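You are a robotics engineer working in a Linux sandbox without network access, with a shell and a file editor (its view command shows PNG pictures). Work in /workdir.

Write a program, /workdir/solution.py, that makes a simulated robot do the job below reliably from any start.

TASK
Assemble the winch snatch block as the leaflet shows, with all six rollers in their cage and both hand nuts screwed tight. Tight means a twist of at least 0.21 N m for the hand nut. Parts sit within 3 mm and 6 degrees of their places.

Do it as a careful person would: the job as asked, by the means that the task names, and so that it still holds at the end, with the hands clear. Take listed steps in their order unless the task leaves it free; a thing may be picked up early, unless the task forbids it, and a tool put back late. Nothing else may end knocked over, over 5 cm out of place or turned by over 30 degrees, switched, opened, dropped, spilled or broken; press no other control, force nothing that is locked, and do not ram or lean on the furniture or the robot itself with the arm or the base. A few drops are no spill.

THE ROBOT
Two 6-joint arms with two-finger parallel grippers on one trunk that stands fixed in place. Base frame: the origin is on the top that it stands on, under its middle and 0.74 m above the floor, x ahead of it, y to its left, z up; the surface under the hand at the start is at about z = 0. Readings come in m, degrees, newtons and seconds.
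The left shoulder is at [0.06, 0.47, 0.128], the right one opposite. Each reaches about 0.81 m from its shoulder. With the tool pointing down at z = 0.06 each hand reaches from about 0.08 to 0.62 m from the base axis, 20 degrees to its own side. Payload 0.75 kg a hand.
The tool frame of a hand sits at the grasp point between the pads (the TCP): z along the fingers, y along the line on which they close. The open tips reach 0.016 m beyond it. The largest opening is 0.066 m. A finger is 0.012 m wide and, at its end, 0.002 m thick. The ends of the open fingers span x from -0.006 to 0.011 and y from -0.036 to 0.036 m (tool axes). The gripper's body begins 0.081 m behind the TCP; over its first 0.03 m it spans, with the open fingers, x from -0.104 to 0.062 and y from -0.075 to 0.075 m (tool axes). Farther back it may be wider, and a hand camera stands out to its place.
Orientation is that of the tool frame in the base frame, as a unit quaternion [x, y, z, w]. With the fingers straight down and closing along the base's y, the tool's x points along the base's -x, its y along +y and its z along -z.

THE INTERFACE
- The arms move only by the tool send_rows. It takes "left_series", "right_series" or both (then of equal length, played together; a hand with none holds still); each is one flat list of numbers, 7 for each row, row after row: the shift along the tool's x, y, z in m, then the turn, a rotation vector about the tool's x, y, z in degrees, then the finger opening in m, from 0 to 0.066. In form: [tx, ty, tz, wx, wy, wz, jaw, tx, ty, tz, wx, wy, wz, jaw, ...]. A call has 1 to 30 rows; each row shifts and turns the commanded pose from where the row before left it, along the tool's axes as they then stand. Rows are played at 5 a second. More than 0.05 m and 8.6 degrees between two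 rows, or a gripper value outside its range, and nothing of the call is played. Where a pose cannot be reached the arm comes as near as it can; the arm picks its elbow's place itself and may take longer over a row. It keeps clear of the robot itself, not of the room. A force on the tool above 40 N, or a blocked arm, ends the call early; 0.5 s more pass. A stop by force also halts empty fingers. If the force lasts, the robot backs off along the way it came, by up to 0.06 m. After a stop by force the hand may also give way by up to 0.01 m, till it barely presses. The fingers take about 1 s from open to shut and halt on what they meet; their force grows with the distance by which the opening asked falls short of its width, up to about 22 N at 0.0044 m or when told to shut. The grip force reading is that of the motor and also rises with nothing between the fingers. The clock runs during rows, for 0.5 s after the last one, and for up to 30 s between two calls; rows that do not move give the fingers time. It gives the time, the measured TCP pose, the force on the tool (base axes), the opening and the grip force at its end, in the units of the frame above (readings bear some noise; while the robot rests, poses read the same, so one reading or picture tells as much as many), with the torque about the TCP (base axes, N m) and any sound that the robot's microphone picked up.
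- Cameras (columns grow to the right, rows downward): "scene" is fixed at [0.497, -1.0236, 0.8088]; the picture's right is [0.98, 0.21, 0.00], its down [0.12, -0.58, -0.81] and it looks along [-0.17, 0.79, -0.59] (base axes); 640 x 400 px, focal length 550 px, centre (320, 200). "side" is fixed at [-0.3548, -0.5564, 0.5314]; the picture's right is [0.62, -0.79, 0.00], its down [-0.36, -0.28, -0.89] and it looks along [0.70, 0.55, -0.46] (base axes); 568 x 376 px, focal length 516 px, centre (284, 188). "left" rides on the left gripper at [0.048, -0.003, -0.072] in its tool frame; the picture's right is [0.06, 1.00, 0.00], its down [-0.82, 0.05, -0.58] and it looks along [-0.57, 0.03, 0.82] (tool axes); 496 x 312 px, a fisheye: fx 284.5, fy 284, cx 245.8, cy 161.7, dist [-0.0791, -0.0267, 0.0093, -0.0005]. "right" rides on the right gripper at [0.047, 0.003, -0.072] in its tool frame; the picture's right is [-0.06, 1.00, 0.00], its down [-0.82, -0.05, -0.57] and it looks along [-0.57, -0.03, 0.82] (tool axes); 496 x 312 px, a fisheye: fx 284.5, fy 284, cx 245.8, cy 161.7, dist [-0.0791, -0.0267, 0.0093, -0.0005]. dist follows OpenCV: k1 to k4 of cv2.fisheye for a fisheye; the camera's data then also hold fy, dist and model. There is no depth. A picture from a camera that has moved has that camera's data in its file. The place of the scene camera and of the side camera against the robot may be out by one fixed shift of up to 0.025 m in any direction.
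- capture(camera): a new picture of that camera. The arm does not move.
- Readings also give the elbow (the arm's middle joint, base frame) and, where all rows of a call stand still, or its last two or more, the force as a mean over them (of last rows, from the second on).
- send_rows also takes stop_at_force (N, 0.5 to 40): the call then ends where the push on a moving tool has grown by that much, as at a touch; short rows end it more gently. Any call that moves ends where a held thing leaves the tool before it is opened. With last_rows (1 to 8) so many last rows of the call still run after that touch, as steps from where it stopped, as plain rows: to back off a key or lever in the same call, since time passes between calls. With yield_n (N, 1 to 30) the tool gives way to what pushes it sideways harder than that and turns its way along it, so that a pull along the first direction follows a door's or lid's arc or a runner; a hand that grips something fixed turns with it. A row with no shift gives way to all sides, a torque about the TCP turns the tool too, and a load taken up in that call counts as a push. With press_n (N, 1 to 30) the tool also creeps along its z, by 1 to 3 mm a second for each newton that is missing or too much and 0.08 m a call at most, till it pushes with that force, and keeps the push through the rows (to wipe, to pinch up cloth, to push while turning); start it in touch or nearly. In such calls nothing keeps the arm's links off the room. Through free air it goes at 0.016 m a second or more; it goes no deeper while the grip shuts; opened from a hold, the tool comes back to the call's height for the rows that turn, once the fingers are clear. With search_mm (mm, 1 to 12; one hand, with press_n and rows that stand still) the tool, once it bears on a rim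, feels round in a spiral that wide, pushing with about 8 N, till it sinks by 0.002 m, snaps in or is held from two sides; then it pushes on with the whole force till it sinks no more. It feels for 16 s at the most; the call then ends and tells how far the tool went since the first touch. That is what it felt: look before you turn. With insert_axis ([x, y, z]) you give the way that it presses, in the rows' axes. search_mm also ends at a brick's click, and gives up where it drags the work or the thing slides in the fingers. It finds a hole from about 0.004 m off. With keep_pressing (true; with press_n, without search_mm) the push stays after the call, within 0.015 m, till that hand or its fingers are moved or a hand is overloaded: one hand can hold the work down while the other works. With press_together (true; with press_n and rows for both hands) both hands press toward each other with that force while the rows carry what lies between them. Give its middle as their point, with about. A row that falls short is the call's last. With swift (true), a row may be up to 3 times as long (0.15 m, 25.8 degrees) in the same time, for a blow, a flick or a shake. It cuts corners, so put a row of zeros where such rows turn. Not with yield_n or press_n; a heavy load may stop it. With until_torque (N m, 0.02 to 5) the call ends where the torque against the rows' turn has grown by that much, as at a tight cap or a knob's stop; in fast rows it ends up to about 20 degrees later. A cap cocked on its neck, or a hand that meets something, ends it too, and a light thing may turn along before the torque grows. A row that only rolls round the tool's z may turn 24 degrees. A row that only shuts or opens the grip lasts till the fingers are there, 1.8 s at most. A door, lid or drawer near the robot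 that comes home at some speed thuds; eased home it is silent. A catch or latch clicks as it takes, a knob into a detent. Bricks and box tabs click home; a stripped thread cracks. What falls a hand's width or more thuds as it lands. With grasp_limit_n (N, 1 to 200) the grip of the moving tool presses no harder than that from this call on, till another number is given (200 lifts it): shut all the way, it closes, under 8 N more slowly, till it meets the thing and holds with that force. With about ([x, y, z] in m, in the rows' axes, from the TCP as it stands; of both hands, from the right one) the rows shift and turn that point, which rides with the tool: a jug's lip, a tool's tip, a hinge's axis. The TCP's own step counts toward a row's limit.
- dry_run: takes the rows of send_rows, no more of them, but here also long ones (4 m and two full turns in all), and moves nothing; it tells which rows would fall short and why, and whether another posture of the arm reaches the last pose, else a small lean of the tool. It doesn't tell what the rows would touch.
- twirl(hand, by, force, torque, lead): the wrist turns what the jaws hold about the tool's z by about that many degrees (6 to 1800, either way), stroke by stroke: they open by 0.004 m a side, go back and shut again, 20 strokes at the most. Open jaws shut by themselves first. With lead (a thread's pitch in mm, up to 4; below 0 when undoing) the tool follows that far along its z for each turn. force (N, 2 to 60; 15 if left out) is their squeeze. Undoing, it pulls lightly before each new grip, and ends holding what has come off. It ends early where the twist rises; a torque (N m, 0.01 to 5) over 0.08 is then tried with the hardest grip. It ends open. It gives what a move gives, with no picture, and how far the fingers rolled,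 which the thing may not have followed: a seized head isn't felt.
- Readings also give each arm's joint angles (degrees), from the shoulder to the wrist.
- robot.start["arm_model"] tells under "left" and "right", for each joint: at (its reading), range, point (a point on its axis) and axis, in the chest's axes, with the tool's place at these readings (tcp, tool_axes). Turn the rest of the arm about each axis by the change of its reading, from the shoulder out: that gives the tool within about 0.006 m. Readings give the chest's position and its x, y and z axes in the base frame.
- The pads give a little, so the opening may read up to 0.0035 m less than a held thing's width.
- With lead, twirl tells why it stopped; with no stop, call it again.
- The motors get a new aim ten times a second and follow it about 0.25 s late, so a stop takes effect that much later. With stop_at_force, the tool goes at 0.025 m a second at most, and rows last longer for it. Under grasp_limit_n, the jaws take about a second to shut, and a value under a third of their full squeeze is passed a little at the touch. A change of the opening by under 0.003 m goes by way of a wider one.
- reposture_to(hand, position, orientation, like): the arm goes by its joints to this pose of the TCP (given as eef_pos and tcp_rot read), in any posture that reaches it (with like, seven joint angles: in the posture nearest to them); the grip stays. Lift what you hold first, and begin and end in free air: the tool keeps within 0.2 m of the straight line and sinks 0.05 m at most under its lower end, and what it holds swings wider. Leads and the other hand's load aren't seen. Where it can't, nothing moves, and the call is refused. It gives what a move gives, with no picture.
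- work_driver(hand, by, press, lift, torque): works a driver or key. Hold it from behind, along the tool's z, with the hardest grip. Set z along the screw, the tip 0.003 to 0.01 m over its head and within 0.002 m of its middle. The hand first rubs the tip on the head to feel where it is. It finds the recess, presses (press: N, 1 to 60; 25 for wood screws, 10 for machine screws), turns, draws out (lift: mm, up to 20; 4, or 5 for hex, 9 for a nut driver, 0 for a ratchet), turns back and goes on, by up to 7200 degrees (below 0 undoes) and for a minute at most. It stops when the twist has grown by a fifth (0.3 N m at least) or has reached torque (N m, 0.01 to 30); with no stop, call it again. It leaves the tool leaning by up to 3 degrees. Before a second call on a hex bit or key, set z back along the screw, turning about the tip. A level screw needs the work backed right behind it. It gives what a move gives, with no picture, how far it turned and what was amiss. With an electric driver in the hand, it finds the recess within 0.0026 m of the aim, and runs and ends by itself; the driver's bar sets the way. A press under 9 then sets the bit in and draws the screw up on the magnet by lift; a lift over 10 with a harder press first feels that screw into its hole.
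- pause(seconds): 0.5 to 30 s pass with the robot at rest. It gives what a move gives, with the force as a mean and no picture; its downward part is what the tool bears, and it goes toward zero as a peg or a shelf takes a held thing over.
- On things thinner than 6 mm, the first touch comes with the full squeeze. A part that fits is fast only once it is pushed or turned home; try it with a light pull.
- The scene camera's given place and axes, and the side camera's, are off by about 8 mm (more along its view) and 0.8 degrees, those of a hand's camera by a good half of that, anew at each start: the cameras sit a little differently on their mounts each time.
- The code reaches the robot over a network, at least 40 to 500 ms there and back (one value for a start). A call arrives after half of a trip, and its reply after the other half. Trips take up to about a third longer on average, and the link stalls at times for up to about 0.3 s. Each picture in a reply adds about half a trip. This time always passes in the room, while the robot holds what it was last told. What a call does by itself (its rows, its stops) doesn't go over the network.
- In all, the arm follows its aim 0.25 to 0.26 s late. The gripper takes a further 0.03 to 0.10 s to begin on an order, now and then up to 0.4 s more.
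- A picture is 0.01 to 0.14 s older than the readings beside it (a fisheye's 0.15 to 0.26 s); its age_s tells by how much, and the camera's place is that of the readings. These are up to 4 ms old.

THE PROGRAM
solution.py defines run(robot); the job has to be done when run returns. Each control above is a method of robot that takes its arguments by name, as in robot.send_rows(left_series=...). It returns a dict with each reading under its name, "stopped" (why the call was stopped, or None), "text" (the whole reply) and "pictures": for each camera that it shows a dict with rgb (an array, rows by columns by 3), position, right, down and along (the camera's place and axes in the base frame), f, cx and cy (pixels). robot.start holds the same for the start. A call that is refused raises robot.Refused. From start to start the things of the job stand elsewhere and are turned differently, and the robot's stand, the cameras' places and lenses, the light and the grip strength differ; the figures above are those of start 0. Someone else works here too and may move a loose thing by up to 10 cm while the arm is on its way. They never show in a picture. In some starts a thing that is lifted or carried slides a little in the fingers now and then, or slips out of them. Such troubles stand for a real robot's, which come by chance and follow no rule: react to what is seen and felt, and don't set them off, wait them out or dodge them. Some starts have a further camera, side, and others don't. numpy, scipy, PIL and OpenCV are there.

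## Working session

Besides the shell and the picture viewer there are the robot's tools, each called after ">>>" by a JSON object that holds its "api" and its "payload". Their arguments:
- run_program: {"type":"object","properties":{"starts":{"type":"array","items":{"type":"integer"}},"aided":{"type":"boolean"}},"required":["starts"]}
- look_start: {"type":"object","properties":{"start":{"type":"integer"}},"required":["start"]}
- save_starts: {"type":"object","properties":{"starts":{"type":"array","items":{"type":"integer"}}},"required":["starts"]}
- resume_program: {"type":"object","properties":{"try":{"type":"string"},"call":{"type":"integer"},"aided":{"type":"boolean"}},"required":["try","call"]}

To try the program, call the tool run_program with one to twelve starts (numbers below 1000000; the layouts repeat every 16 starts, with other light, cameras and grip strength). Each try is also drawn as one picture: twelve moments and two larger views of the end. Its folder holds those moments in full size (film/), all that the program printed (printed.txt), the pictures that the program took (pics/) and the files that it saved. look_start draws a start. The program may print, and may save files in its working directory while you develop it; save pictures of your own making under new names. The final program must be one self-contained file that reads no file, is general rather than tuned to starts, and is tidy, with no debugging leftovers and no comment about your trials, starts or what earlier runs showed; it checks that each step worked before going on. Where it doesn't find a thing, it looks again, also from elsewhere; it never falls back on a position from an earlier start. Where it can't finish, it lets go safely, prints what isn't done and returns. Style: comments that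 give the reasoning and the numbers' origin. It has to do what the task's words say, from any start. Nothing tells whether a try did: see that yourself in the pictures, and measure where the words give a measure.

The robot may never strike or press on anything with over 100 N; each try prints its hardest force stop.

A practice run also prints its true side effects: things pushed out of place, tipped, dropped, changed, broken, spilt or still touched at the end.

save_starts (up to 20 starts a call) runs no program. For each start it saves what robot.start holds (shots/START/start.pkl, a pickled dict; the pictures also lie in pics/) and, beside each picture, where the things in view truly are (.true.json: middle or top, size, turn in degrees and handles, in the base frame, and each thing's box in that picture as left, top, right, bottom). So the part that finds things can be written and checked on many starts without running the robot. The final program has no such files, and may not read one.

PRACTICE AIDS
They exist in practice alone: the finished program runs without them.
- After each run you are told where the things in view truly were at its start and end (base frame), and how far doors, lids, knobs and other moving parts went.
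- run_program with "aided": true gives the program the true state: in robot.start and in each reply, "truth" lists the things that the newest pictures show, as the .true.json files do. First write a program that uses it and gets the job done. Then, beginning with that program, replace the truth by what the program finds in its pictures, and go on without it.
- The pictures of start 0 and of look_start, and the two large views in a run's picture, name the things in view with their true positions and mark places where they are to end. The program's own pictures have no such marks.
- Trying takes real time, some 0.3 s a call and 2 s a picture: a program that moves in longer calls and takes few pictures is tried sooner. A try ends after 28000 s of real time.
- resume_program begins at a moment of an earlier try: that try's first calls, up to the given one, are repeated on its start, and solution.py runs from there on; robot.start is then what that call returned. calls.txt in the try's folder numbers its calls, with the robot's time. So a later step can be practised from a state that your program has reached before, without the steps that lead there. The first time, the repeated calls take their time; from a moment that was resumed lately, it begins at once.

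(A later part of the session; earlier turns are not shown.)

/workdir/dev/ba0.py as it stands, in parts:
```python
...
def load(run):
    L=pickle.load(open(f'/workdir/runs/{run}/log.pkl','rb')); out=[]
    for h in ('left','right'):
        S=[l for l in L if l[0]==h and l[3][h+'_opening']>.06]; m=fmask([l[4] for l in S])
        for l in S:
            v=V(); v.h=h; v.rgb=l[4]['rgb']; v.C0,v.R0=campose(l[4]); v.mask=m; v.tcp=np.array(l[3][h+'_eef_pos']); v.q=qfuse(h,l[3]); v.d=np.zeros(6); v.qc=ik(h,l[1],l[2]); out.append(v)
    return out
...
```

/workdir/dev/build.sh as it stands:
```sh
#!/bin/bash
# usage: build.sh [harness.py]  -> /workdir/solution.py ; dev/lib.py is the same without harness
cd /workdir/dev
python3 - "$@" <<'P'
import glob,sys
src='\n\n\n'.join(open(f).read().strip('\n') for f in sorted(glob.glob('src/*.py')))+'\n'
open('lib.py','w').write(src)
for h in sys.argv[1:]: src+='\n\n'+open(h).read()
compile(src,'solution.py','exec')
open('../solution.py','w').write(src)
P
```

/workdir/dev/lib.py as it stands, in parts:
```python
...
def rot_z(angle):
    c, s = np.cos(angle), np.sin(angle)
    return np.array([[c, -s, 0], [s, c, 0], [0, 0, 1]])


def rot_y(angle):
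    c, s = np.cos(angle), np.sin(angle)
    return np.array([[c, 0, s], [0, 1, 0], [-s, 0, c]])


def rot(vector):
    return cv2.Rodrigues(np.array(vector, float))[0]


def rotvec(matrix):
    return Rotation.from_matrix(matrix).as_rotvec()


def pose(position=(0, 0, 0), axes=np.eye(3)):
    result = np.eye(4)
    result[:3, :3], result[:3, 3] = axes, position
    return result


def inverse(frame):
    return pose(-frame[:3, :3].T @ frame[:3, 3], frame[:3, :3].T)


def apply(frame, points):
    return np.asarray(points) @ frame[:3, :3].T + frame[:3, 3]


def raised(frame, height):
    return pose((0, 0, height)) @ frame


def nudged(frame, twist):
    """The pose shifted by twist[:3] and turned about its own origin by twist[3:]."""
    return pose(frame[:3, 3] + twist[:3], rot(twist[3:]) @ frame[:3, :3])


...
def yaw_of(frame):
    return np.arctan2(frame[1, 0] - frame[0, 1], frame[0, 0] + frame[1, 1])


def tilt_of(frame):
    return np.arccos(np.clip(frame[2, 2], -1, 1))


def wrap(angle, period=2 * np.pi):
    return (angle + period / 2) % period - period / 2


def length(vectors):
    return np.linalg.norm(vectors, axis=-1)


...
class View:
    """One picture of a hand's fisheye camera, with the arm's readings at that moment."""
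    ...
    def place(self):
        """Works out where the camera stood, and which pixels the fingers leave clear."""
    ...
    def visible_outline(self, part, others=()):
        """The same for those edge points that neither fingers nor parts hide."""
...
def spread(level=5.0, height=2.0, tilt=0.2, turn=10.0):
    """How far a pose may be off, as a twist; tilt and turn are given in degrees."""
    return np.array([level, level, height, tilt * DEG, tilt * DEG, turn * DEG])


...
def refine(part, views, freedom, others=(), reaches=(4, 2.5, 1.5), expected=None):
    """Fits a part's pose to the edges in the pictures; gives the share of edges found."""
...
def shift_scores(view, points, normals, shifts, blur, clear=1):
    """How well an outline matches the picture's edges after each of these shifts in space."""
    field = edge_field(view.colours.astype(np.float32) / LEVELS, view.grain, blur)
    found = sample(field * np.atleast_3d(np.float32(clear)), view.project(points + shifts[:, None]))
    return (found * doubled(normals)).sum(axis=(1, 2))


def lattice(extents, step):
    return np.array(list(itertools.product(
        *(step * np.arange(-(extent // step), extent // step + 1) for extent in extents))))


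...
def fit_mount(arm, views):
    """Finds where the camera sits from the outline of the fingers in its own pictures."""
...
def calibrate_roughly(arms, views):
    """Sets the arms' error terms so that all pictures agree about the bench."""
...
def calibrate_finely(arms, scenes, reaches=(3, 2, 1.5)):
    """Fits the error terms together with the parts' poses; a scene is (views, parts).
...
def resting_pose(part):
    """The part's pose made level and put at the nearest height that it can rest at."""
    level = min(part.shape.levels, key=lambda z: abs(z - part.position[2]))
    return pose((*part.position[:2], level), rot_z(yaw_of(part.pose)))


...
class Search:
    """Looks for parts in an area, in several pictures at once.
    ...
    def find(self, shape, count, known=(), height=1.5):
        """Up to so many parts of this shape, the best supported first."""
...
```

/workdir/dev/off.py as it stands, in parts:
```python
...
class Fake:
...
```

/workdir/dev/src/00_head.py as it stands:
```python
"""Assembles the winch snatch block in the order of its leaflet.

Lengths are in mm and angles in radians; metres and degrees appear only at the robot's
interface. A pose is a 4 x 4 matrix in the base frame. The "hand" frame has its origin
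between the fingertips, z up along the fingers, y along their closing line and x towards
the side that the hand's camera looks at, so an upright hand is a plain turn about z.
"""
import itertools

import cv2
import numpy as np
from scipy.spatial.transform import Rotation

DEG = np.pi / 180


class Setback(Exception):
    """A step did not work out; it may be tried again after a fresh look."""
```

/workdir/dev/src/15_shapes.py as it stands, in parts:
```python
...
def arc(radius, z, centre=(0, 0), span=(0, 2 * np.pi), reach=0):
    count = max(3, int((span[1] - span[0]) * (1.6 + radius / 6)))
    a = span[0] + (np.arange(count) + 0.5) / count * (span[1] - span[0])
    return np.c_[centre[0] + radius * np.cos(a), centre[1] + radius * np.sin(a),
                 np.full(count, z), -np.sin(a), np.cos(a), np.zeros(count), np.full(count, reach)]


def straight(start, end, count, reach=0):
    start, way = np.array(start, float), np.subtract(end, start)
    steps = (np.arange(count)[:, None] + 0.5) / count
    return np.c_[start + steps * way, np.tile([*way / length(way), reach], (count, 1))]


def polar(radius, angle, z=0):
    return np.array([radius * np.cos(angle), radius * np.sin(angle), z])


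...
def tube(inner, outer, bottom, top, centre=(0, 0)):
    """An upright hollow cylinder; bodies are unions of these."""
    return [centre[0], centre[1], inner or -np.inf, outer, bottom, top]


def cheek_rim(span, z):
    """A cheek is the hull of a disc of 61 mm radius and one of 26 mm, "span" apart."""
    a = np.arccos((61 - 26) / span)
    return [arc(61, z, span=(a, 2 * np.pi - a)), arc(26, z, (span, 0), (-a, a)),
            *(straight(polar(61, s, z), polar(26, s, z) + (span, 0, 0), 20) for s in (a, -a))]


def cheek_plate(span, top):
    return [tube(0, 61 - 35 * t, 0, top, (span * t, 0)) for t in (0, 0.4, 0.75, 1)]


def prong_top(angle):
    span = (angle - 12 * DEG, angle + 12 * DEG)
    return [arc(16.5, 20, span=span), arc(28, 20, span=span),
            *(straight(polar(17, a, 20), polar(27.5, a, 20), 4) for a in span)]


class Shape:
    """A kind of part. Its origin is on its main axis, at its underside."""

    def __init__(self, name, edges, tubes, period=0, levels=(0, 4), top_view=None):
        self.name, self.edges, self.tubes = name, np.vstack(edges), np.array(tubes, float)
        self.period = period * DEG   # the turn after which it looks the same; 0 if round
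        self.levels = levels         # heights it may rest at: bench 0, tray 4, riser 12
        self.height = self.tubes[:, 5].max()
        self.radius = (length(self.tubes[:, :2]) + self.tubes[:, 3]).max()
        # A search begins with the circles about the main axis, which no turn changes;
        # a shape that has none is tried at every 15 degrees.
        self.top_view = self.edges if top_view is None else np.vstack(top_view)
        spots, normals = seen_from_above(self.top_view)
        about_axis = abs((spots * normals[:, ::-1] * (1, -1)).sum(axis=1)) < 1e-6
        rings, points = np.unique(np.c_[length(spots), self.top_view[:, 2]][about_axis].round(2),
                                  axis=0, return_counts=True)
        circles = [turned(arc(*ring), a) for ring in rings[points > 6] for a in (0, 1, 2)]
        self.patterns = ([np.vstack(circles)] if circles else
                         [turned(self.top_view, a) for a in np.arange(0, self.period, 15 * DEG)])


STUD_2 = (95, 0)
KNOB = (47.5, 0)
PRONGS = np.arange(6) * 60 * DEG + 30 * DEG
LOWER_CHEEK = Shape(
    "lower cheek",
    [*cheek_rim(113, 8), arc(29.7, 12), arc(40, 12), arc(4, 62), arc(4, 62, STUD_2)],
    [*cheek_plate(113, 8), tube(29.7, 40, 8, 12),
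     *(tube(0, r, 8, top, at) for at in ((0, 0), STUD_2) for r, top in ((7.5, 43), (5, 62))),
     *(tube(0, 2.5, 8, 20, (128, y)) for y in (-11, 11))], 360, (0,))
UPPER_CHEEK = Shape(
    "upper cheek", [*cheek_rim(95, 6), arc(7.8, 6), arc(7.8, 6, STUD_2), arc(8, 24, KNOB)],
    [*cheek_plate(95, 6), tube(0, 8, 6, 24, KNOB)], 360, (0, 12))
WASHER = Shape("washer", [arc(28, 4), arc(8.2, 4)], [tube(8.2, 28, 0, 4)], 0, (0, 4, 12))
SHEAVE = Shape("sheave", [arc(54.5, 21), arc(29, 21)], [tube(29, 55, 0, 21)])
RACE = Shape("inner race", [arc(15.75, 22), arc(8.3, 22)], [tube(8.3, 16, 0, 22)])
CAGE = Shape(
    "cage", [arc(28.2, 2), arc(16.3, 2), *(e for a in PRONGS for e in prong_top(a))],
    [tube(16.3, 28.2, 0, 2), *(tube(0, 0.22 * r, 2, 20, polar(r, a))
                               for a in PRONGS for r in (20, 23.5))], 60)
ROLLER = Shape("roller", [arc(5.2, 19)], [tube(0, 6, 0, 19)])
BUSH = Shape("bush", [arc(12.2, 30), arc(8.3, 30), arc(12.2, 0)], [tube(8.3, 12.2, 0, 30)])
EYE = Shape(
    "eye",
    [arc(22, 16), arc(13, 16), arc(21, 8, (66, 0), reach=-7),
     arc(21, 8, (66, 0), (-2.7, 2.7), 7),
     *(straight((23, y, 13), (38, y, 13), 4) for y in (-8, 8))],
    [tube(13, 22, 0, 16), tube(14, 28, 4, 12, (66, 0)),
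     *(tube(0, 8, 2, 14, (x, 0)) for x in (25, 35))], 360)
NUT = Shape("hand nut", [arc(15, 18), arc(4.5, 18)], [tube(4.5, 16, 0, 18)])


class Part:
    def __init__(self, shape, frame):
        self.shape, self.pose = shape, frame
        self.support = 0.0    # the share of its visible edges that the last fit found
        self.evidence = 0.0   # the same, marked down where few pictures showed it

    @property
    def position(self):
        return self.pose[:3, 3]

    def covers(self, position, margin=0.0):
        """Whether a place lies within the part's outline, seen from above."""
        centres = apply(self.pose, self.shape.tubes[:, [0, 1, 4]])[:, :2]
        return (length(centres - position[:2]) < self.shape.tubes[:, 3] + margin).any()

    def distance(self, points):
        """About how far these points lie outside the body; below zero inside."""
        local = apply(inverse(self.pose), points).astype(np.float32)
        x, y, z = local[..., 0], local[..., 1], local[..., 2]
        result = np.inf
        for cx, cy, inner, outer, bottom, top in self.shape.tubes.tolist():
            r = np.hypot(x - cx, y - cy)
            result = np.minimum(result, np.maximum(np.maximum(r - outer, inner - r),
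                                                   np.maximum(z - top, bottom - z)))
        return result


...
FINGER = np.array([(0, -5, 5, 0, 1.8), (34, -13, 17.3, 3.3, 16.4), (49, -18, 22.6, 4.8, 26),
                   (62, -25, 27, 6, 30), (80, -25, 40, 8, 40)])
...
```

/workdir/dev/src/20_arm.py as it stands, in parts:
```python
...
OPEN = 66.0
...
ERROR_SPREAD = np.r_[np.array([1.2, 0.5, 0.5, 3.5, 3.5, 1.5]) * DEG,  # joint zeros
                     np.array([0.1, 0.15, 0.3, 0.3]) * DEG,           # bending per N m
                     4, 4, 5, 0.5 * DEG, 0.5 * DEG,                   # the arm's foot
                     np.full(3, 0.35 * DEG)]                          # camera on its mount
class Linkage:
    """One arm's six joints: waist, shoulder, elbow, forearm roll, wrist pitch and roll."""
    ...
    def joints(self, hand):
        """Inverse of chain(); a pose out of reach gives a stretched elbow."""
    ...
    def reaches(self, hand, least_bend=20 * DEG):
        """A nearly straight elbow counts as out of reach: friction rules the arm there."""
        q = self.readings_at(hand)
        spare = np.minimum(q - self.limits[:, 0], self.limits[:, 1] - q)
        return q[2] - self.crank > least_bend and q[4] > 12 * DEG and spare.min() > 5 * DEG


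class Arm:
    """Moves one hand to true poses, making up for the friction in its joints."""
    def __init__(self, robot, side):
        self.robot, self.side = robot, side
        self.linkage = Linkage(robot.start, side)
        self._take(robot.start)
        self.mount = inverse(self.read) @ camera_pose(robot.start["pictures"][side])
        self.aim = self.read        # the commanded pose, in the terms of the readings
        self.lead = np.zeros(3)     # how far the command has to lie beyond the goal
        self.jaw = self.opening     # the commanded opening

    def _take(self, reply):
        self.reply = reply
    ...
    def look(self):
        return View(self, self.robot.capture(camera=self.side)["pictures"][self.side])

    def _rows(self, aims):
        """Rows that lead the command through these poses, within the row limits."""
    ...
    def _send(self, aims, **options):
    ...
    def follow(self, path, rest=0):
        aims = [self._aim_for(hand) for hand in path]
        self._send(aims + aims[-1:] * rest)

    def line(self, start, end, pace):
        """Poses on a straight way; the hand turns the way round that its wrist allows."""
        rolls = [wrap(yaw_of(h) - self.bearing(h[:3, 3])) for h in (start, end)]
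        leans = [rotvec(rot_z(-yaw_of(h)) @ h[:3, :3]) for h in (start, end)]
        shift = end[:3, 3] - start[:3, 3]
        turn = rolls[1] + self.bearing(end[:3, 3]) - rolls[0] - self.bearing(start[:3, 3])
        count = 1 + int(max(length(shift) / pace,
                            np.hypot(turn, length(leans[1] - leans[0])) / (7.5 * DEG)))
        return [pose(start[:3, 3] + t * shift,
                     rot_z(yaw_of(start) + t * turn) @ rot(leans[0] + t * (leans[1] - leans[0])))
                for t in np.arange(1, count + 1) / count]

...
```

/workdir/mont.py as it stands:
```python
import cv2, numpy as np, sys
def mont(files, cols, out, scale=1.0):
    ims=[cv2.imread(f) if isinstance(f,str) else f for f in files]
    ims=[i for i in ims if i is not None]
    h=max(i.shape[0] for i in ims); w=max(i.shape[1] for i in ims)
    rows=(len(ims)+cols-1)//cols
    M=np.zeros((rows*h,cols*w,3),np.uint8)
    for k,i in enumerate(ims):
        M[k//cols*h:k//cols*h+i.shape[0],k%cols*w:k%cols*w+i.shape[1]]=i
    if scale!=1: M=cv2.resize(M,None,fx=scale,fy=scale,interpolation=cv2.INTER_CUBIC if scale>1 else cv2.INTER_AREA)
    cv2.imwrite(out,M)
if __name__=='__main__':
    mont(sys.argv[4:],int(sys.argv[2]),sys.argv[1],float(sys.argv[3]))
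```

View /workdir/v/a.png

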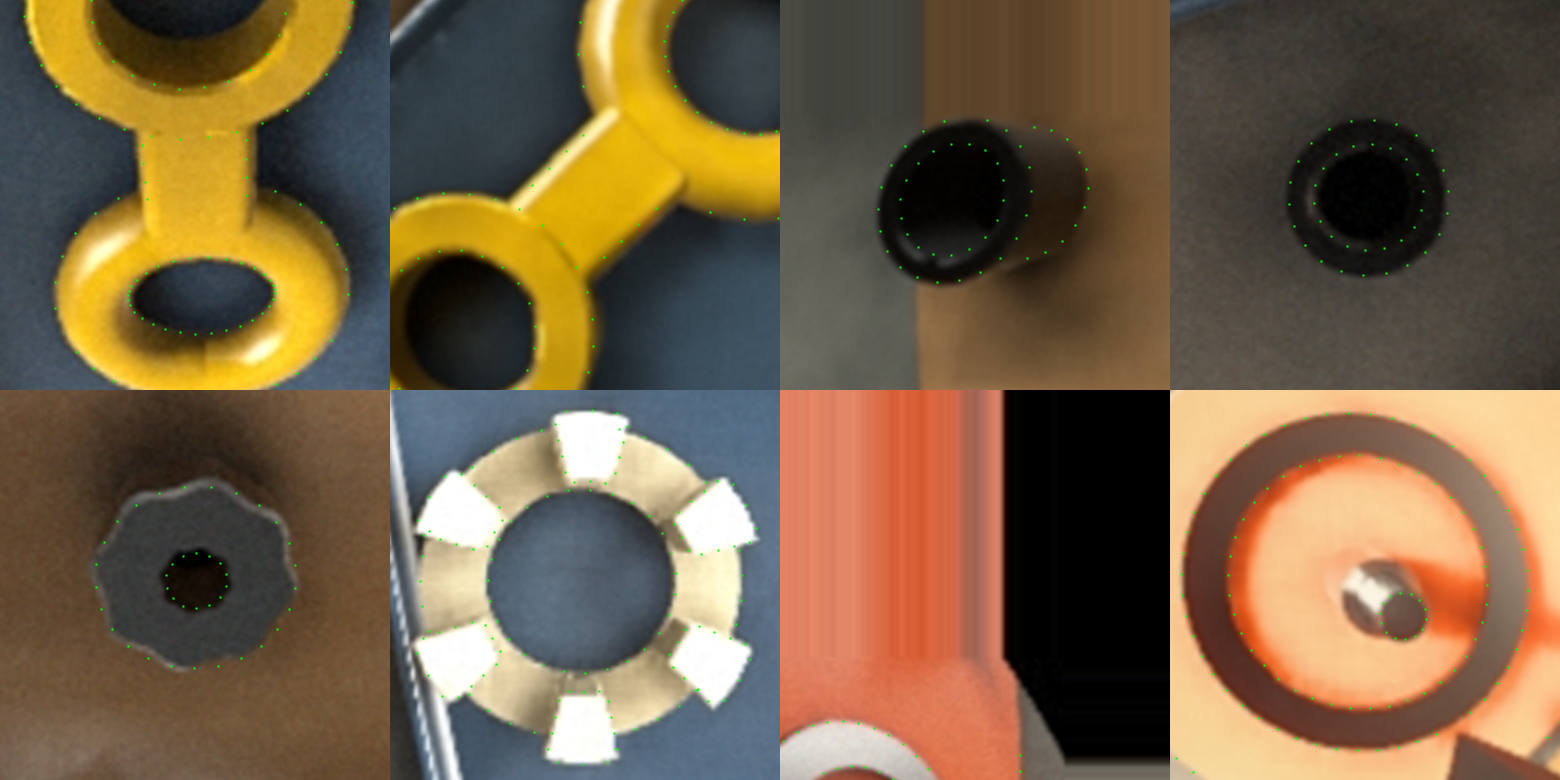

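View /workdir/v/b.png

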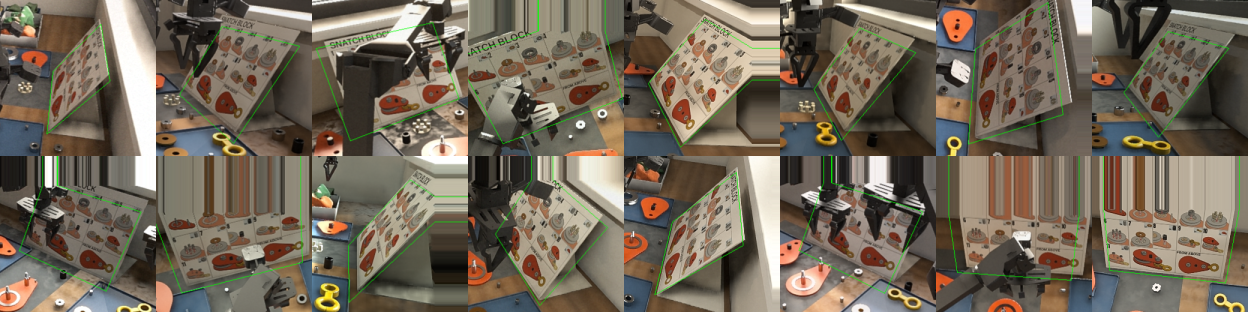

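```bash
cd /workdir; python3 - <<'E'
p='/workdir/dev/src/15_shapes.py'; s=open(p).read()
s=s.replace("arc(29.7, 12), arc(40, 12), arc(4, 62), arc(4, 62, STUD_2)","arc(29.9, 12), arc(39.9, 12), arc(4, 63), arc(4, 63, STUD_2)").replace("(5, 62)","(5, 63)").replace("tube(29.7, 40","tube(30, 40")
s=s.replace("[*cheek_rim(95, 6), arc(7.8, 6), arc(7.8, 6, STUD_2), arc(8, 24, KNOB)]","[*cheek_rim(95, 5.6), arc(8, 5.6), arc(8, 5.6, STUD_2), arc(8.4, 24, KNOB)]").replace("cheek_plate(95, 6), tube(0, 8, 6, 24","cheek_plate(95, 5.6), tube(0, 9, 5, 24")
s=s.replace("[arc(16.5, 20, span=span), arc(28, 20, span=span)","[arc(16.8, 20, span=span), arc(27.85, 20, span=span)").replace("arc(28.2, 2), arc(16.3, 2)","arc(28.15, 2), arc(16.25, 2)")
s=s.replace("arc(5.2, 19)","arc(5.1, 19)")
s=s.replace("*(straight((23, y, 13), (38, y, 13), 4) for y in (-8, 8))]","*(straight((23, 6 * side, 13), (38, 6 * side, 13), 4, -2 * side) for side in (-1, 1))]").replace("tube(0, 8, 2, 14, (x, 0)) for x in (25, 35)","tube(0, 7.5, 1, 15, (x, 0)) for x in (25, 32, 39)")
s=s.replace('''NUT = Shape("hand nut", [arc(15, 18), arc(4.5, 18)], [tube(4.5, 16, 0, 18)])''','''NUT = Shape("hand nut", [*lobed_rim(), arc(4.75, 18)], [tube(5, 16, 0, 18)], 45)''')
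s=s.replace('''class Shape:''','''def lobed_rim():
    """A nut has eight lobes of 1 mm on a radius of 14.9 mm."""
    corners = [polar(14.9 + np.cos(8 * a), a, 18) for a in np.linspace(0, 2 * np.pi, 49) + np.pi / 48]
    return [straight(start, end, 1) for start, end in zip(corners, corners[1:])]


class Shape:''')
s=s.replace('''class Part:''','''class Tray(Shape):
    """A tray of 280 by 240 mm, with a floor 4 mm thick and a rim 11 mm high."""

    def __init__(self):
        corners = [(138, 118, 11), (-138, 118, 11), (-138, -118, 11), (138, -118, 11)]
        super().__init__("tray", [straight(corners[i - 1], corners[i], 40) for i in range(4)],
                         [tube(0, 184, 0, 11)], 180, (0,))

    def distance(self, x, y, z):
        outside = np.maximum(abs(x) - 140, abs(y) - 120)
        return np.maximum(outside, np.minimum(z - 4, np.maximum(z - 11, -7 - outside)))


TRAY = Tray()


class Part:''')
i=s.index("        x, y, z = local[..., 0]"); j=s.index("        return result\n",i)+len("        return result\n")
body=s[s.index("        result = np.inf",i):j]
s=s[:i]+"        return self.shape.distance(local[..., 0], local[..., 1], local[..., 2])\n"+s[j:]
s=s.replace("\n\nSTUD_2 = (95, 0)","\n    def distance(self, x, y, z):\n"+body+"\n\nSTUD_2 = (95, 0)")
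open(p,'w').write(s)

p='/workdir/dev/src/20_arm.py'; s=open(p).read()
s=s.replace("        self.jaw = self.opening     # the commanded opening\n","        self.jaw = self.opening     # the commanded opening\n        self.tip = np.zeros(3)      # the point, in the hand frame, that has to land exactly\n")
i=s.index("    def line(self")
s=s[:i]+'''    def polar(self, hand):
        """A pose as the arm has it: radius, bearing, height, roll and a lean vector."""
        bearing = self.bearing(hand[:3, 3])
        return np.r_[length(hand[:2, 3] - self.linkage.shoulder[:2]), bearing, hand[2, 3],
                     wrap(yaw_of(hand) - bearing), rotvec(rot_z(-yaw_of(hand)) @ hand[:3, :3])]

    def from_polar(self, radius, bearing, z, roll, *lean):
        return pose(self.linkage.shoulder * (1, 1, 0) + polar(radius, bearing, z),
                    rot_z(bearing + roll) @ rot(lean or (0, 0, 0)))

    def way(self, stations, pace):
        """Poses from here through the stations, at so many mm a row.

        The way curves round the arm's foot, and the hand turns as its wrist allows.
        """
        path, stations = [], [self.hand, *stations]
        for start, end in zip(stations, stations[1:]):
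            old, new = self.polar(start), self.polar(end)
            change = new - old
            turn = np.hypot(change[1] + change[3], length(change[4:]))
            count = 1 + int(max(length(end[:3, 3] - start[:3, 3]) / pace, turn / (7.5 * DEG)))
            path += [self.from_polar(*at) for at in np.linspace(old, new, count + 1)[1:]]
        return path

    def move(self, *stations, pace=35, rest=0):
        self.follow(self.way(stations, pace), rest)

    def miss(self, goal):
        return apply(goal, self.tip) - apply(self.hand, self.tip)

    def learn(self, gain=1.0):
        """Takes the present gap between command and hand as the lead for the next move."""
        gap = apply(self.aim, self.tip) - apply(self.read, self.tip)
        self.lead = self.lead + gain * (gap - self.lead)

    def settle(self, goal, within):
        """Corrects sideways until the hand is that near. The joints slip in steps of about
        0.8 mm, so it may take some goes; the height is left alone, as chasing it unsettles them."""
        for _ in range(8):
            miss = self.miss(goal) * (1, 1, 0)
            if length(miss) < within:
                return
            self.lead = self.lead + miss
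            self._send([pose(miss) @ self.aim])

    def approach(self, goal, within=0.6):
        """Comes down through free air in shrinking steps, so that it does not overshoot."""
        for _ in range(8):
            gap = -self.miss(goal)[2]
            if gap < 0.8:
                break
            self.learn()
            self.move(raised(goal, max(0.0, gap / 3 - 1.5)), pace=15)
        self.settle(goal, within)

    def fingers(self, opening):
        self.jaw = float(np.clip(opening, 0, OPEN))
        self._send([self.aim] * 2)
'''
open(p,'w').write(s)
E
cat > dev/src/50_plan.py <<'E'
# ----------------------------------------------------------------- grips and clearances

def grip(z, width, at=(0, 0), yaws=range(0, 360, 15)):
    """Hand poses in a part's frame that close on so much width, with the tips at height z."""
    return width, [pose((*at, z), rot_z(yaw * DEG)) for yaw in yaws]


GRIPS = {
    # The cheeks are gripped along their length, so that their weight cannot swivel them.
    LOWER_CHEEK: grip(26, 15, yaws=(90, 270)),
    UPPER_CHEEK: grip(9, 18, KNOB, (90, 270)),
    # A washer overhangs its riser; where it lies flat, the floor limits the depth.
    WASHER: grip(-2, 56),
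    # The sheave is wider than the jaws. Gripped deeper, the inner finger would foul the stud.
    SHEAVE: (26, [turn @ pose((0, side * 41.8, 0)) for turn in grip(10, 0)[1] for side in (-1, 1)]),
    # These three end up flush in the sheave's bore, so they are held by their tops.
    RACE: grip(13, 32),
    CAGE: grip(14, 56, yaws=range(0, 360, 60)),
    ROLLER: grip(11.5, 12),
    BUSH: grip(17, 24.4),
    EYE: grip(4, 16, (31, 0), (0, 180)),
    NUT: grip(6, 30, yaws=np.arange(22.5, 360, 45)),
}
TRAVEL = 105   # fingertip height that carries any part clear over the studs, sag included


@functools.lru_cache(64)
def hand_points(opening):
    """Points on the fingers, and on the gripper's body with its camera, in the hand frame."""
    sections = np.array([np.interp(np.r_[0:12:2, 12:50:4, 62, 80], FINGER[:, 0], column)
                         for column in FINGER.T]).T
    fingers = [(x, side * (opening / 2 + y), z) for z, x0, x1, y0, y1 in sections for side in (-1, 1)
               for x in np.linspace(x0, x1, 5) for y in np.linspace(y0, y1, 2 + int(z / 15))]
    body = itertools.product((-65, 0, 60, 110), (-75, -25, 25, 75), (90, 130, 170))
    return np.array([*fingers, *body])


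def furniture_distance(points):
    """Distance from the fixed things: the leaflet's board, the trunk's pole, the arms' feet."""
    x, y, z = np.moveaxis(points, -1, 0)
    board = np.maximum((528 - x) * np.sin(62 * DEG) + z * np.cos(62 * DEG), abs(y - 82) - 213)
    off_foot = np.hypot(x - 60, abs(y) - 470)
    feet = np.minimum(np.maximum(off_foot - 110, z - 20), np.maximum(off_foot - 75, z - 180))
    return np.minimum(np.minimum(board, np.hypot(x, y) - 55) - 8, feet)


def clearance(points, parts, cap=8.0):
    """How near the points come to the parts or the furniture; beyond the cap all is alike."""
    least = min(cap, furniture_distance(points).min())
    for part in parts:
        near = ((length(points[:, :2] - part.position[:2]) < part.shape.radius + cap)
                & (points[:, 2] < part.position[2] + part.shape.height + cap))
        if near.any():
            least = min(least, part.distance(points[near]).min())
    return least


def rating(arm, hand, openings, parts):
    """How good a pose is to work in, lower being better; infinite if it will not do."""
    if not (arm.linkage.reaches(hand) and arm.linkage.reaches(raised(hand, 45))):
        return np.inf
    room = min(clearance(apply(hand, hand_points(opening)), parts) for opening in openings)
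    if room < 0.3:
        return np.inf
    return 12 / (room + 1) + arm.polar(hand)[3] ** 2 / 3 + tilt_of(hand) / (4 * DEG)


def within_reach(arm, hand):
    """The pose, leant outward or drawn in just as far as the arm needs to get there."""
    radial = polar(1, arm.bearing(hand[:3, 3]))
    side = 1 if arm.polar(hand)[0] > 350 else -1
    for _ in range(25):
        if arm.linkage.reaches(hand):
            return hand
        hand = nudged(hand, side * np.r_[-2 * radial, np.cross(radial, (0, 0, 2 * DEG))])
    raise Setback(f"the {arm.side} arm cannot reach a place")
E
cat > dev/src/60_bench.py <<'E'
# ---------------------------------------------------------------------------- the bench

# Hand stations (x, y, yaw, lean) 180 mm up, from which the cameras see every reachable
# place about three times. The wide spread of turns is what the calibration needs.
SURVEY = {
    "left": [(450, 350, -90, 30), (450, 245, -170, 15), (270, 175, -150, 15), (210, 175, -180, 30),
             (240, 105, -120, 30), (210, 35, 0, 30), (450, 70, 90, 30), (330, 315, 60, 30),
             (300, 315, 90, 15)],
    "right": [(300, -315, -60, 30), (480, -280, -60, 15), (390, -210, -30, 15), (180, -210, 0, 30),
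              (180, -35, 0, 30), (240, -35, 120, 15), (240, -105, 120, 30), (270, -175, 150, 15),
              (420, -35, 180, 30), (420, -245, 90, 15), (480, -315, 90, 30), (360, -315, 90, 30)],
}
KIT = {LOWER_CHEEK: 1, UPPER_CHEEK: 1, SHEAVE: 1, WASHER: 2, EYE: 1, CAGE: 1, RACE: 1, NUT: 2,
       BUSH: 1, ROLLER: 6}   # large before small, as large parts have roller-like details
SEEN = 0.35   # parts get a support of 0.5 to 0.9, chance matches of that size 0.1 to 0.3


class Bench:
    """What lies where, and moving the arms among it."""

    def __init__(self, robot):
        self.robot = robot
        self.arms = [Arm(robot, side) for side in SURVEY]
        self.trays, self.loose = [], []
        self.block = []   # the assembled parts, from the lower cheek on

    def others(self, part=None):
        return [other for other in self.trays + self.loose + self.block if other is not part]

    def floor(self, position):
        """Height of the bench or tray under a place."""
        return 4 if any(tray.distance([*position[:2], 2]) < 0 for tray in self.trays) else 0

    def travel(self, arm, goal, rest=0):
        """Goes up, across and down to the goal, with the other arm out of the way."""
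        for other in self.arms:
            if other is not arm and abs(other.polar(other.hand)[1]) > 8 * DEG:
                self.park(other)
        self._cross(arm, goal, rest)

    def park(self, arm):
        self._cross(arm, arm.from_polar(300, 0, 200, 0))

    def _cross(self, arm, goal, rest=0):
        up, over = (within_reach(arm, raised(hand, max(0, TRAVEL - hand[2, 3])))
                    for hand in (arm.hand, goal))
        # If the camera's bracket would brush something, the hand turns at mid-reach instead.
        detour = [arm.from_polar(380, np.clip(bearing, -55 * DEG, 55 * DEG), z + 20, roll)
                  for _, bearing, z, roll, *_ in map(arm.polar, (up, over))]
        for stations in ([up, over], [up, *detour, over]):
            path = arm.way([*stations, goal], 35)
            if min(clearance(apply(hand, hand_points(OPEN)), ()) for hand in path[2:-2] or path) > 0:
                break
        arm.lead = np.zeros(3)
        arm.follow(path, rest)

    def survey(self):
        views = []
        for arm in self.arms:
            for x, y, yaw, lean in SURVEY[arm.side]:
                self.travel(arm, pose((x, y, 180), rot_z(yaw * DEG) @ rot_y(lean * DEG)), rest=2)
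                views.append(arm.look())
        return views

    def take_stock(self):
        """Calibrates both arms on a survey, and finds the trays and the parts in it."""
        views = self.survey()
        for arm in self.arms:
            fit_mount(arm, [view for view in views if view.arm is arm])
        calibrate_roughly(self.arms, views)
        search, anchors = Search(views), []
        for shape in (LOWER_CHEEK, UPPER_CHEEK, WASHER):
            anchors += [part for part in search.find(shape, KIT[shape], anchors, height=6)
                        if part.support > SEEN]
        calibrate_finely(self.arms, [(views, anchors)])
        search = Search(views)
        self.trays = search.find(TRAY, 2)
        for shape, count in KIT.items():
            self.loose += search.find(shape, count, self.loose)
        self.scenes = [(views, [Part(p.shape, p.pose) for p in self.loose if p.evidence > SEEN])]
        calibrate_finely(self.arms, self.scenes)
E
sed -i 's/^import itertools/import functools\nimport itertools/' dev/src/00_head.py
cat > dev/src/70_handle.py <<'E'
# ----------------------------------------------------------------------- handling parts

def locate(part, view, others, extent):
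    """Slides a part over the bench to where the picture shows it best."""
    points, _, normals = view.visible_outline(part, others)
    if len(points):
        shifts = lattice((extent, extent, 0), 0.7)
        scores = shift_scores(view, points, normals, shifts, 1.5, view.clear)
        part.pose = pose(shifts[scores.argmax()]) @ part.pose


class Handler(Bench):
    """Picks parts up and lowers them."""

    def grip_options(self, arm, part):
        """(rating, hand pose in the part's frame, opening on the way in) for each usable grip."""
        width, grips = GRIPS[part.shape]
        options = []
        for lean in (0, 12, 24):
            for hold, side in itertools.product(grips, {-lean, lean}):
                hold = hold @ pose(axes=rot_y(side * DEG))
                hold[2, 3] = max(hold[2, 3], self.floor(part.position) + 1.5 - part.position[2])
                for play in (14, 7):
                    opening = min(width + play, OPEN)
                    cost = rating(arm, part.pose @ hold, (width, opening), self.others(part)) + 7 / play
                    if cost < np.inf:
                        options.append((cost, hold, opening))
            if options:
                break
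        return sorted(options, key=lambda option: option[0])

    def pick(self, arm, part, hold, opening):
        """Takes the part and gives its pose in the hand frame."""
        width, others = GRIPS[part.shape][0], self.others(part)
        arm.jaw = OPEN
        high = 45 + min(part.shape.radius, 60)
        self.travel(arm, within_reach(arm, raised(part.pose @ hold, high)), rest=1)
        views = [arm.look()]
        locate(part, views[0], others, 7)
        freedom = spread(3, 0.7, 1.5 if part.shape is EYE else 0.2)
        refine(part, views, freedom, others)
        if part.support < SEEN:
            raise Setback(f"the {part.shape.name} is not where it was")
        above = part.shape.height - hold[2, 3] + 8 if part.shape is not LOWER_CHEEK else 20
        arm.approach(raised(part.pose @ hold, above), 2)
        views.append(arm.look())
        refine(part, views, freedom, others)
        note("picked", part, views)
        arm.fingers(opening)
        arm.approach(part.pose @ hold)
        arm.fingers(0)
        view = arm.look()
        note("closed", part, [view], width, arm.opening)
        refine(part, [view], spread(1, 0.7, 1, 3), others, (6, 3, 1.5))
        note("fit", part, [view])
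        arm.move(raised(arm.hand, 45), pace=15)
        part.pose = arm.hand @ inverse(view.hand) @ part.pose
        view = arm.look()
        refine(part, [view], spread(1, 0.7, 2, 3), (), (6, 3, 1.5))
        note("lifted", part, [view], arm.opening)
        return inverse(view.hand) @ part.pose

    def lower(self, arm, goal, push=5.0):
        """Sinks to the goal, or until the command is "push" mm beyond a hand that is held up.

        The soft arm turns that into about 2 N a mm. Gives how far above the goal it ends.
        """
        lag = 0.0
        while lag < push and (gap := -arm.miss(goal)[2]) > 0.4:
            step, before = min(gap + 0.2, 6), arm.hand[2, 3]
            arm._send([raised(arm.aim, -step / 2), raised(arm.aim, -step)])
            lag = max(0.0, lag + step - (before - arm.hand[2, 3]))
            note("lower", None, [], step, arm.miss(goal), lag, arm.reply[arm.side + "_wrist_force"])
        return -arm.miss(goal)[2]
E
cat > dev/h_base.py <<'E'
import pickle, sys, time, types, os
np.set_printoptions(precision=2,suppress=True,linewidth=200)
LOG=open('log.txt','w',buffering=1); NPIC=[0]; CALLS=[0]
_vi=View.__init__
def _vinit(self,arm,picture):
    _vi(self,arm,picture); self.n=NPIC[0]; NPIC[0]+=1; self.png=cv2.imencode('.png',np.ascontiguousarray(picture['rgb'][...,::-1]))[1]
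    os.makedirs('views',exist_ok=True)
    pickle.dump(dict(side=arm.side,reply={k:v for k,v in arm.reply.items() if k not in('pictures','text')},pic={k:v for k,v in picture.items() if k!='rgb'},png=self.png,errors=arm.linkage.errors,mount=arm.mount),open(f'view{self.n:03d}.pkl','wb'))
View.__init__=_vinit
def fmt(x):
    if isinstance(x,(float,np.floating)): return f'{x:.2f}'
    if isinstance(x,(list,tuple,np.ndarray)): return '['+' '.join(f'{v:.1f}' if isinstance(v,(float,np.floating)) else fmt(v) for v in x)+']'
    return str(x)
def pz(f): return fmt(f[:3,3])+fmt(np.r_[rotvec(f[:3,:3]@rot_z(-yaw_of(f)))[:2],yaw_of(f)]/DEG)
NOTES=[]
def note(what,part,views,*more):
    parts=[] if part is None else part if isinstance(part,list) else [part]
    t=f'c{CALLS[0]} {what} '+(f'v{views[-1].n} ' if views else '')
    for p in parts[:1]: t+=f'{p.shape.name} s{p.support:.2f} {pz(p.pose)} '+(f'inhand {pz(inverse(views[-1].hand)@p.pose)} ' if views and what in('closed','fit','lifted','held') else '')
    print(t+' '.join(map(fmt,more)),file=LOG)
    NOTES.append((CALLS[0],what,[v.n for v in views],[(p.shape.name,p.pose.copy()) for p in parts])); pickle.dump(NOTES,open('notes.pkl','wb'))
class Counting:
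    def __init__(s,r): s.r=r; s.start=r.start; s.Refused=r.Refused
    def __getattr__(s,n):
        f=getattr(s.r,n)
        def g(**k):
            CALLS[0]+=1; r=f(**k)
            if r.get('stopped') or 'out of reach' in r.get('text','') or n=='twirl' or 'sound' in r.get('text','').lower() or 'heard' in r.get('text','').lower():
                print(f'c{CALLS[0]} !!',n,r.get('stopped'),'|',' / '.join(l for l in r['text'].split('\n') if not l.startswith(('left_','right_','chest')))[:500],file=LOG)
            return r
        return g
SHAPES={v.name:v for v in list(globals().values()) if isinstance(v,Shape)}
def save_state(b,tag):
    P=lambda L:[(p.shape.name,p.pose,p.support,p.evidence) for p in L]
    d=dict(arms=[({k:v for k,v in a.__dict__.items() if k not in('robot','linkage','reply','load')},a.linkage.__dict__) for a in b.arms],trays=P(b.trays),loose=P(b.loose),block=P(b.block),calls=CALLS[0],npic=NPIC[0])
    pickle.dump(d,open(f'state_{tag}.pkl','wb')); print(f'c{CALLS[0]} STATE {tag} cpu {time.process_time():.0f}',file=LOG)
def load_state(cls,robot,path):
    d=pickle.load(open(path,'rb')); b=cls.__new__(cls); b.robot=robot; b.arms=[]; b.scenes=[]; CALLS[0]=d['calls']; NPIC[0]=d['npic']
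    for ad,ld in d['arms']:
        a=Arm.__new__(Arm); a.__dict__.update(ad); a.robot=robot; a.load=None; a.linkage=Linkage.__new__(Linkage); a.linkage.__dict__.update(ld); a.reply={}; b.arms.append(a)
    for k in('trays','loose','block'):
        L=[]
        for n,f,su,ev in d[k]: p=Part(SHAPES[n],f); p.support=su; p.evidence=ev; L.append(p)
        setattr(b,k,L)
    return b
E
cat > dev/h_pick.py <<'E'
def run(robot):
    pickle.dump(robot.start,open('start.pkl','wb'))
    b=Handler(Counting(robot)); b.take_stock()
    for p in b.trays+b.loose: note('found',p,[],p.evidence)
    for a in b.arms: note('errors',None,[],a.linkage.errors/ERROR_SPREAD)
    save_state(b,'stock')
    for sh in KIT:
        p=[p for p in b.loose if p.shape is sh][0]
        a=b.arms[int(p.position[1]<0)]
        try:
            o=b.grip_options(a,p)
            if not o: note('no grip',p,[]); continue
            _,hold,op=o[0]; was=resting_pose(p)
            held=b.pick(a,p,hold,op)
            goal=was@inverse(held); a.approach(raised(goal,5)); b.lower(a,raised(goal,-5))
            a.fingers(op); a.move(raised(a.hand,40),pace=15)
        except Setback as e: note('SETBACK',p,[],e); a.fingers(OPEN)
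    a.fingers(30); 
    for a in b.arms:
        t=b.trays[int((b.trays[0].position[1]>0)!=(a.side=='left'))]
        for dx in range(0,200,10):
            g=pose((170+dx,np.sign(t.position[1])*(200 if a.side=='left' else 50),0))
            if clearance(apply(g,hand_points(30)),b.others())>7: break
        a.jaw=30; b.travel(a,raised(g,40)); a.approach(raised(g,6)); b.lower(a,raised(g,-3)); b.park(a)
E
dev/build.sh h_base.py h_pick.py
```

```text
(no output)
```

>>> {"api": "run_program", "payload": {"starts": [0,1]}}

```text
start 0: the program crashed; ended at 21 s after 12 calls; force stops 0; side effects: none; picture: runs/008_start0/film.png
truly, at the start (base frame, m): lower cheek middle [0.198, 0.082, 0.031], turned -149.0 degrees; thrust washer middle [0.333, -0.133, 0.014], turned -90.0 degrees; thrust washer middle [0.333, -0.211, 0.014], turned -90.0 degrees; inner race middle [0.492, -0.219, 0.015], turned 173.0 degrees; rope sheave middle [0.303, 0.397, 0.015], turned -90.0 degrees; roller cage middle [0.421, 0.131, 0.01], turned 149.0 degrees; steel roller middle [0.456, -0.124, 0.014], turned -21.0 degrees; steel roller middle [0.321, -0.062, 0.01], turned -143.0 degrees; steel roller middle [0.322, -0.307, 0.014], turned 67.0 degrees; steel roller middle [0.196, -0.268, 0.01], turned -83.0 degrees; steel roller middle [0.222, -0.065, 0.01], turned -144.0 degrees; steel roller middle [0.299, -0.36, 0.01], turned -139.0 degrees; spacer bush middle [0.134, -0.269, 0.015], turned -171.0 degrees; anchor eye middle [0.12, -0.16, 0.008], turned -143.0 degrees; upper cheek middle [0.437, 0.354, 0.024], turned -90.0 degrees; hand nut middle [0.57, -0.202, 0.009], turned 167.0 degrees
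truly, at the end (base frame, m): lower cheek middle [0.198, 0.082, 0.031], turned -149.0 degrees; thrust washer middle [0.333, -0.133, 0.014], turned -90.0 degrees; thrust washer middle [0.333, -0.211, 0.014], turned -90.0 degrees; inner race middle [0.492, -0.219, 0.015], turned 173.0 degrees; rope sheave middle [0.303, 0.397, 0.015], turned -90.0 degrees; roller cage middle [0.421, 0.131, 0.01], turned 149.0 degrees; steel roller middle [0.456, -0.124, 0.014], turned -21.0 degrees; steel roller middle [0.321, -0.062, 0.01], turned -143.0 degrees; steel roller middle [0.322, -0.307, 0.014], turned 67.0 degrees; steel roller middle [0.196, -0.268, 0.01], turned -83.0 degrees; steel roller middle [0.222, -0.065, 0.01], turned -144.0 degrees; steel roller middle [0.299, -0.36, 0.01], turned -139.0 degrees; spacer bush middle [0.134, -0.269, 0.015], turned -171.0 degrees; anchor eye middle [0.12, -0.16, 0.008], turned -143.0 degrees; upper cheek middle [0.437, 0.354, 0.024], turned -90.0 degrees; hand nut middle [0.57, -0.202, 0.009], turned 167.0 degrees
Traceback (most recent call last):
  File "solution.py", line 1176, in run
    b=Handler(Counting(robot)); b.take_stock()
                                ~~~~~~~~~~~~^^
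  File "solution.py", line 1034, in take_stock
    views = self.survey()
  File "solution.py", line 1028, in survey
    self.travel(arm, pose((x, y, 180), rot_z(yaw * DEG) @ rot_y(lean * DEG)), rest=2)
    ~~~~~~~~~~~^^^^^^^^^^^^^^^^^^^^^^^^^^^^^^^^^^^^^^^^^^^^^^^^^^^^^^^^^^^^^^^^^^^^^^
  File "solution.py", line 1006, in travel
    self._cross(arm, goal, rest)
    ~~~~~~~~~~~^^^^^^^^^^^^^^^^^
  File "solution.py", line 1022, in _cross
    arm.follow(path, rest)
    ~~~~~~~~~~^^^^^^^^^^^^
  File "solution.py", line 428, in follow
    self._send(aims + aims[-1:] * rest)
    ~~~~~~~~~~^^^^^^^^^^^^^^^^^^^^^^^^^
  File "solution.py", line 419, in _send
    raise Setback(f"the {self.side} arm stopped: "
<run_path>.Setback: the left arm stopped: pose out of reach

start 1: the program crashed; ended at 21 s after 12 calls; force stops 0; side effects: none; picture: runs/008_start1/film.png
truly, at the start (base frame, m): lower cheek middle [0.242, 0.11, 0.031], turned 14.0 degrees; thrust washer middle [0.333, -0.133, 0.014], turned -90.0 degrees; thrust washer middle [0.333, -0.211, 0.014], turned -90.0 degrees; inner race middle [0.625, -0.188, 0.011], turned 90.0 degrees; rope sheave middle [0.3, 0.401, 0.015], turned -91.0 degrees; roller cage middle [0.445, 0.144, 0.01], turned -150.0 degrees; steel roller middle [0.493, -0.127, 0.014], turned -105.0 degrees; steel roller middle [0.404, -0.247, 0.014], turned 69.0 degrees; steel roller middle [0.179, -0.279, 0.01], turned 33.0 degrees; steel roller middle [0.456, -0.004, 0.01], turned -126.0 degrees; steel roller middle [0.303, -0.057, 0.01], turned -43.0 degrees; steel roller middle [0.187, -0.369, 0.01], turned 76.0 degrees; spacer bush middle [0.628, -0.258, 0.015], turned 166.0 degrees; anchor eye middle [0.469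, -0.206, 0.012], turned -90.0 degrees; upper cheek middle [0.434, 0.357, 0.024], turned -91.0 degrees; hand nut middle [0.442, 0.048, 0.009], turned 16.0 degrees
truly, at the end (base frame, m): lower cheek middle [0.242, 0.11, 0.031], turned 14.0 degrees; thrust washer middle [0.333, -0.133, 0.014], turned -90.0 degrees; thrust washer middle [0.333, -0.211, 0.014], turned -90.0 degrees; inner race middle [0.625, -0.188, 0.011], turned 90.0 degrees; rope sheave middle [0.3, 0.401, 0.015], turned -91.0 degrees; roller cage middle [0.445, 0.144, 0.01], turned -150.0 degrees; steel roller middle [0.493, -0.127, 0.014], turned -105.0 degrees; steel roller middle [0.404, -0.247, 0.014], turned 69.0 degrees; steel roller middle [0.179, -0.279, 0.01], turned 33.0 degrees; steel roller middle [0.456, -0.004, 0.01], turned -126.0 degrees; steel roller middle [0.303, -0.057, 0.01], turned -43.0 degrees; steel roller middle [0.187, -0.369, 0.01], turned 76.0 degrees; spacer bush middle [0.628, -0.258, 0.015], turned 166.0 degrees; anchor eye middle [0.469, -0.206, 0.012], turned -90.0 degrees; upper cheek middle [0.434, 0.357, 0.024], turned -91.0 degrees; hand nut middle [0.442, 0.048, 0.009], turned 16.0 degrees
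Traceback (most recent call last):
  File "solution.py", line 1176, in run
    b=Handler(Counting(robot)); b.take_stock()
                                ~~~~~~~~~~~~^^
  File "solution.py", line 1034, in take_stock
    views = self.survey()
  File "solution.py", line 1028, in survey
    self.travel(arm, pose((x, y, 180), rot_z(yaw * DEG) @ rot_y(lean * DEG)), rest=2)
    ~~~~~~~~~~~^^^^^^^^^^^^^^^^^^^^^^^^^^^^^^^^^^^^^^^^^^^^^^^^^^^^^^^^^^^^^^^^^^^^^^
  File "solution.py", line 1006, in travel
    self._cross(arm, goal, rest)
    ~~~~~~~~~~~^^^^^^^^^^^^^^^^^
  File "solution.py", line 1022, in _cross
    arm.follow(path, rest)
    ~~~~~~~~~~^^^^^^^^^^^^
  File "solution.py", line 428, in follow
    self._send(aims + aims[-1:] * rest)
    ~~~~~~~~~~^^^^^^^^^^^^^^^^^^^^^^^^^
  File "solution.py", line 419, in _send
    raise Setback(f"the {self.side} arm stopped: "
<run_path>.Setback: the left arm stopped: pose out of reach
```

```bash
cd /workdir; cat runs/008_start0/log.txt | cut -c1-600; ls runs/008_start0; cat > /tmp/a.py <<'E'
from off import *
st=pickle.load(open('shots/0/start.pkl','rb')); print(st['arm_model']['left']['range'])
mont([cv2.imread(sorted(glob.glob('runs/008_start0/film/*'))[-1]),cv2.imread('start0/pics/000_side.png')],2,'v/a.png',.9)
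E
./py /tmp/a.py
```

```text
c12 !! send_rows None | clock: 21.2 / left hand out of reach, approached as far as the arm can: row 8 (row 8: joint 5 at its end (1 is at the shoulder); short by 0.004 m and 4.0 degrees) / left joints allow a turn about the tool's z of: [160.0, -180.0]
calls.txt
film
film.png
log.txt
pics
printed.txt
solution.py
start.pkl
view000.pkl
view001.pkl
view002.pkl
view003.pkl
view004.pkl
views
[[-175.0, 175.0], [-104.0, 70.0], [0.0, 0.0], [2.0, 178.0], [-175.0, 175.0], [-105.0, 126.0], [-175.0, 175.0]]
```

View /workdir/v/a.png

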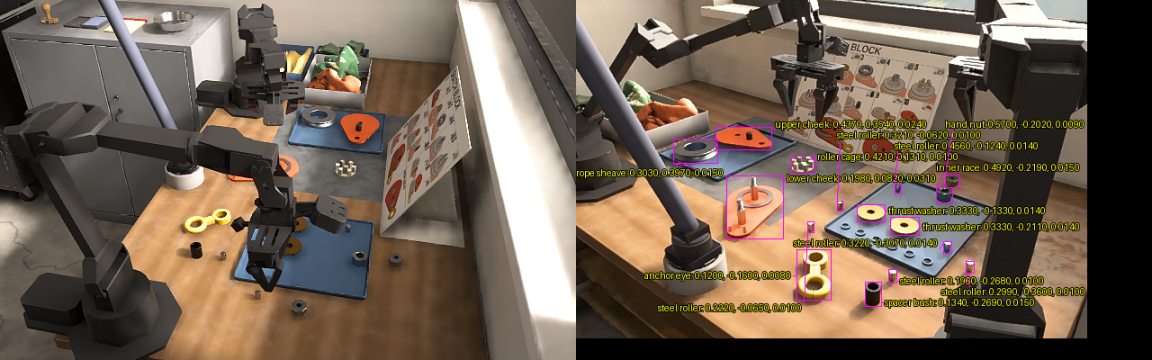

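```bash
cd /workdir; python3 - <<'E'
p='/workdir/dev/src/50_plan.py'; s=open(p).read()
s=s[:s.index('def within_reach')].rstrip()+'\n'
open(p,'w').write(s)
p='/workdir/dev/src/20_arm.py'; s=open(p).read()
s=s.replace('''    def way(self''','''    def within_reach(self, hand):
        """The pose, leant and shifted along the arm just as far as it needs to get there."""
        radial = polar(1, self.bearing(hand[:3, 3]))
        side = 1 if self.polar(hand)[0] > 200 else -1
        for _ in range(30):
            if self.linkage.reaches(hand):
                return hand
            hand = nudged(hand, side * np.r_[-2 * radial, np.cross(radial, (0, 0, 2 * DEG))])
        raise Setback(f"the {self.side} arm cannot reach a place")

    def way(self''').replace("""[1:]]
        return path
""","""[1:]]
        return [self.within_reach(hand) for hand in path]
""")
open(p,'w').write(s)
for f in ('60_bench','70_handle'):
    p=f'/workdir/dev/src/{f}.py'; s=open(p).read()
    s=s.replace("self.travel(arm, within_reach(arm, raised(part.pose @ hold, high)), rest=1)","self.travel(arm, raised(part.pose @ hold, high), rest=1)")
    s=s.replace("""(within_reach(arm, raised(hand, max(0, TRAVEL - hand[2, 3])))
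                    for hand in (arm.hand, goal))""","(raised(hand, max(0, TRAVEL - hand[2, 3])) for hand in (arm.hand, goal))")
    open(p,'w').write(s)
E
sed -i 's/^def run(robot):/def main(robot):/' dev/h_pick.py
sed -i "/os.makedirs('views'/d" dev/h_base.py
cat >> dev/h_base.py <<'E'
def run(robot):
    import traceback
    try: main(robot)
    except Exception: traceback.print_exc(file=LOG); print('HARNESS CAUGHT',traceback.format_exc().split('\n')[-2])
E
dev/build.sh h_base.py h_pick.py
cat > /tmp/a.py <<'E'
from off import *
# kinematic dry run of the survey with an ideal robot
st=pickle.load(open('shots/0/start.pkl','rb')); b=Bench(Fake(st)); n=[0]
def send(self,aims,**k):
    n[0]+=len(self._rows(aims)); self.aim=self.read=aims[-1]; self.q=self.linkage.joints(self.read)
    print(self.side,len(aims),round(min(clearance(apply(h,hand_points(OPEN)),(),99) for h in aims)),end='; ')
Arm._send=send; Arm.look=lambda s:None
t=time.time(); b.survey(); print(n,time.time()-t)
E
./py /tmp/a.py
```

```text
right 7 99; left 17 67; left 15 90; left 10 99; left 9 35; left 13 6; left 21 23; left 17 90; left 12 90; left 9 92; left 15 92; right 13 99; right 10 99; right 9 94; right 11 94; right 9 99; right 21 52; right 7 23; right 9 23; right 10 99; right 17 99; right 7 63; right 8 63; [276] 0.402280330657959
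```

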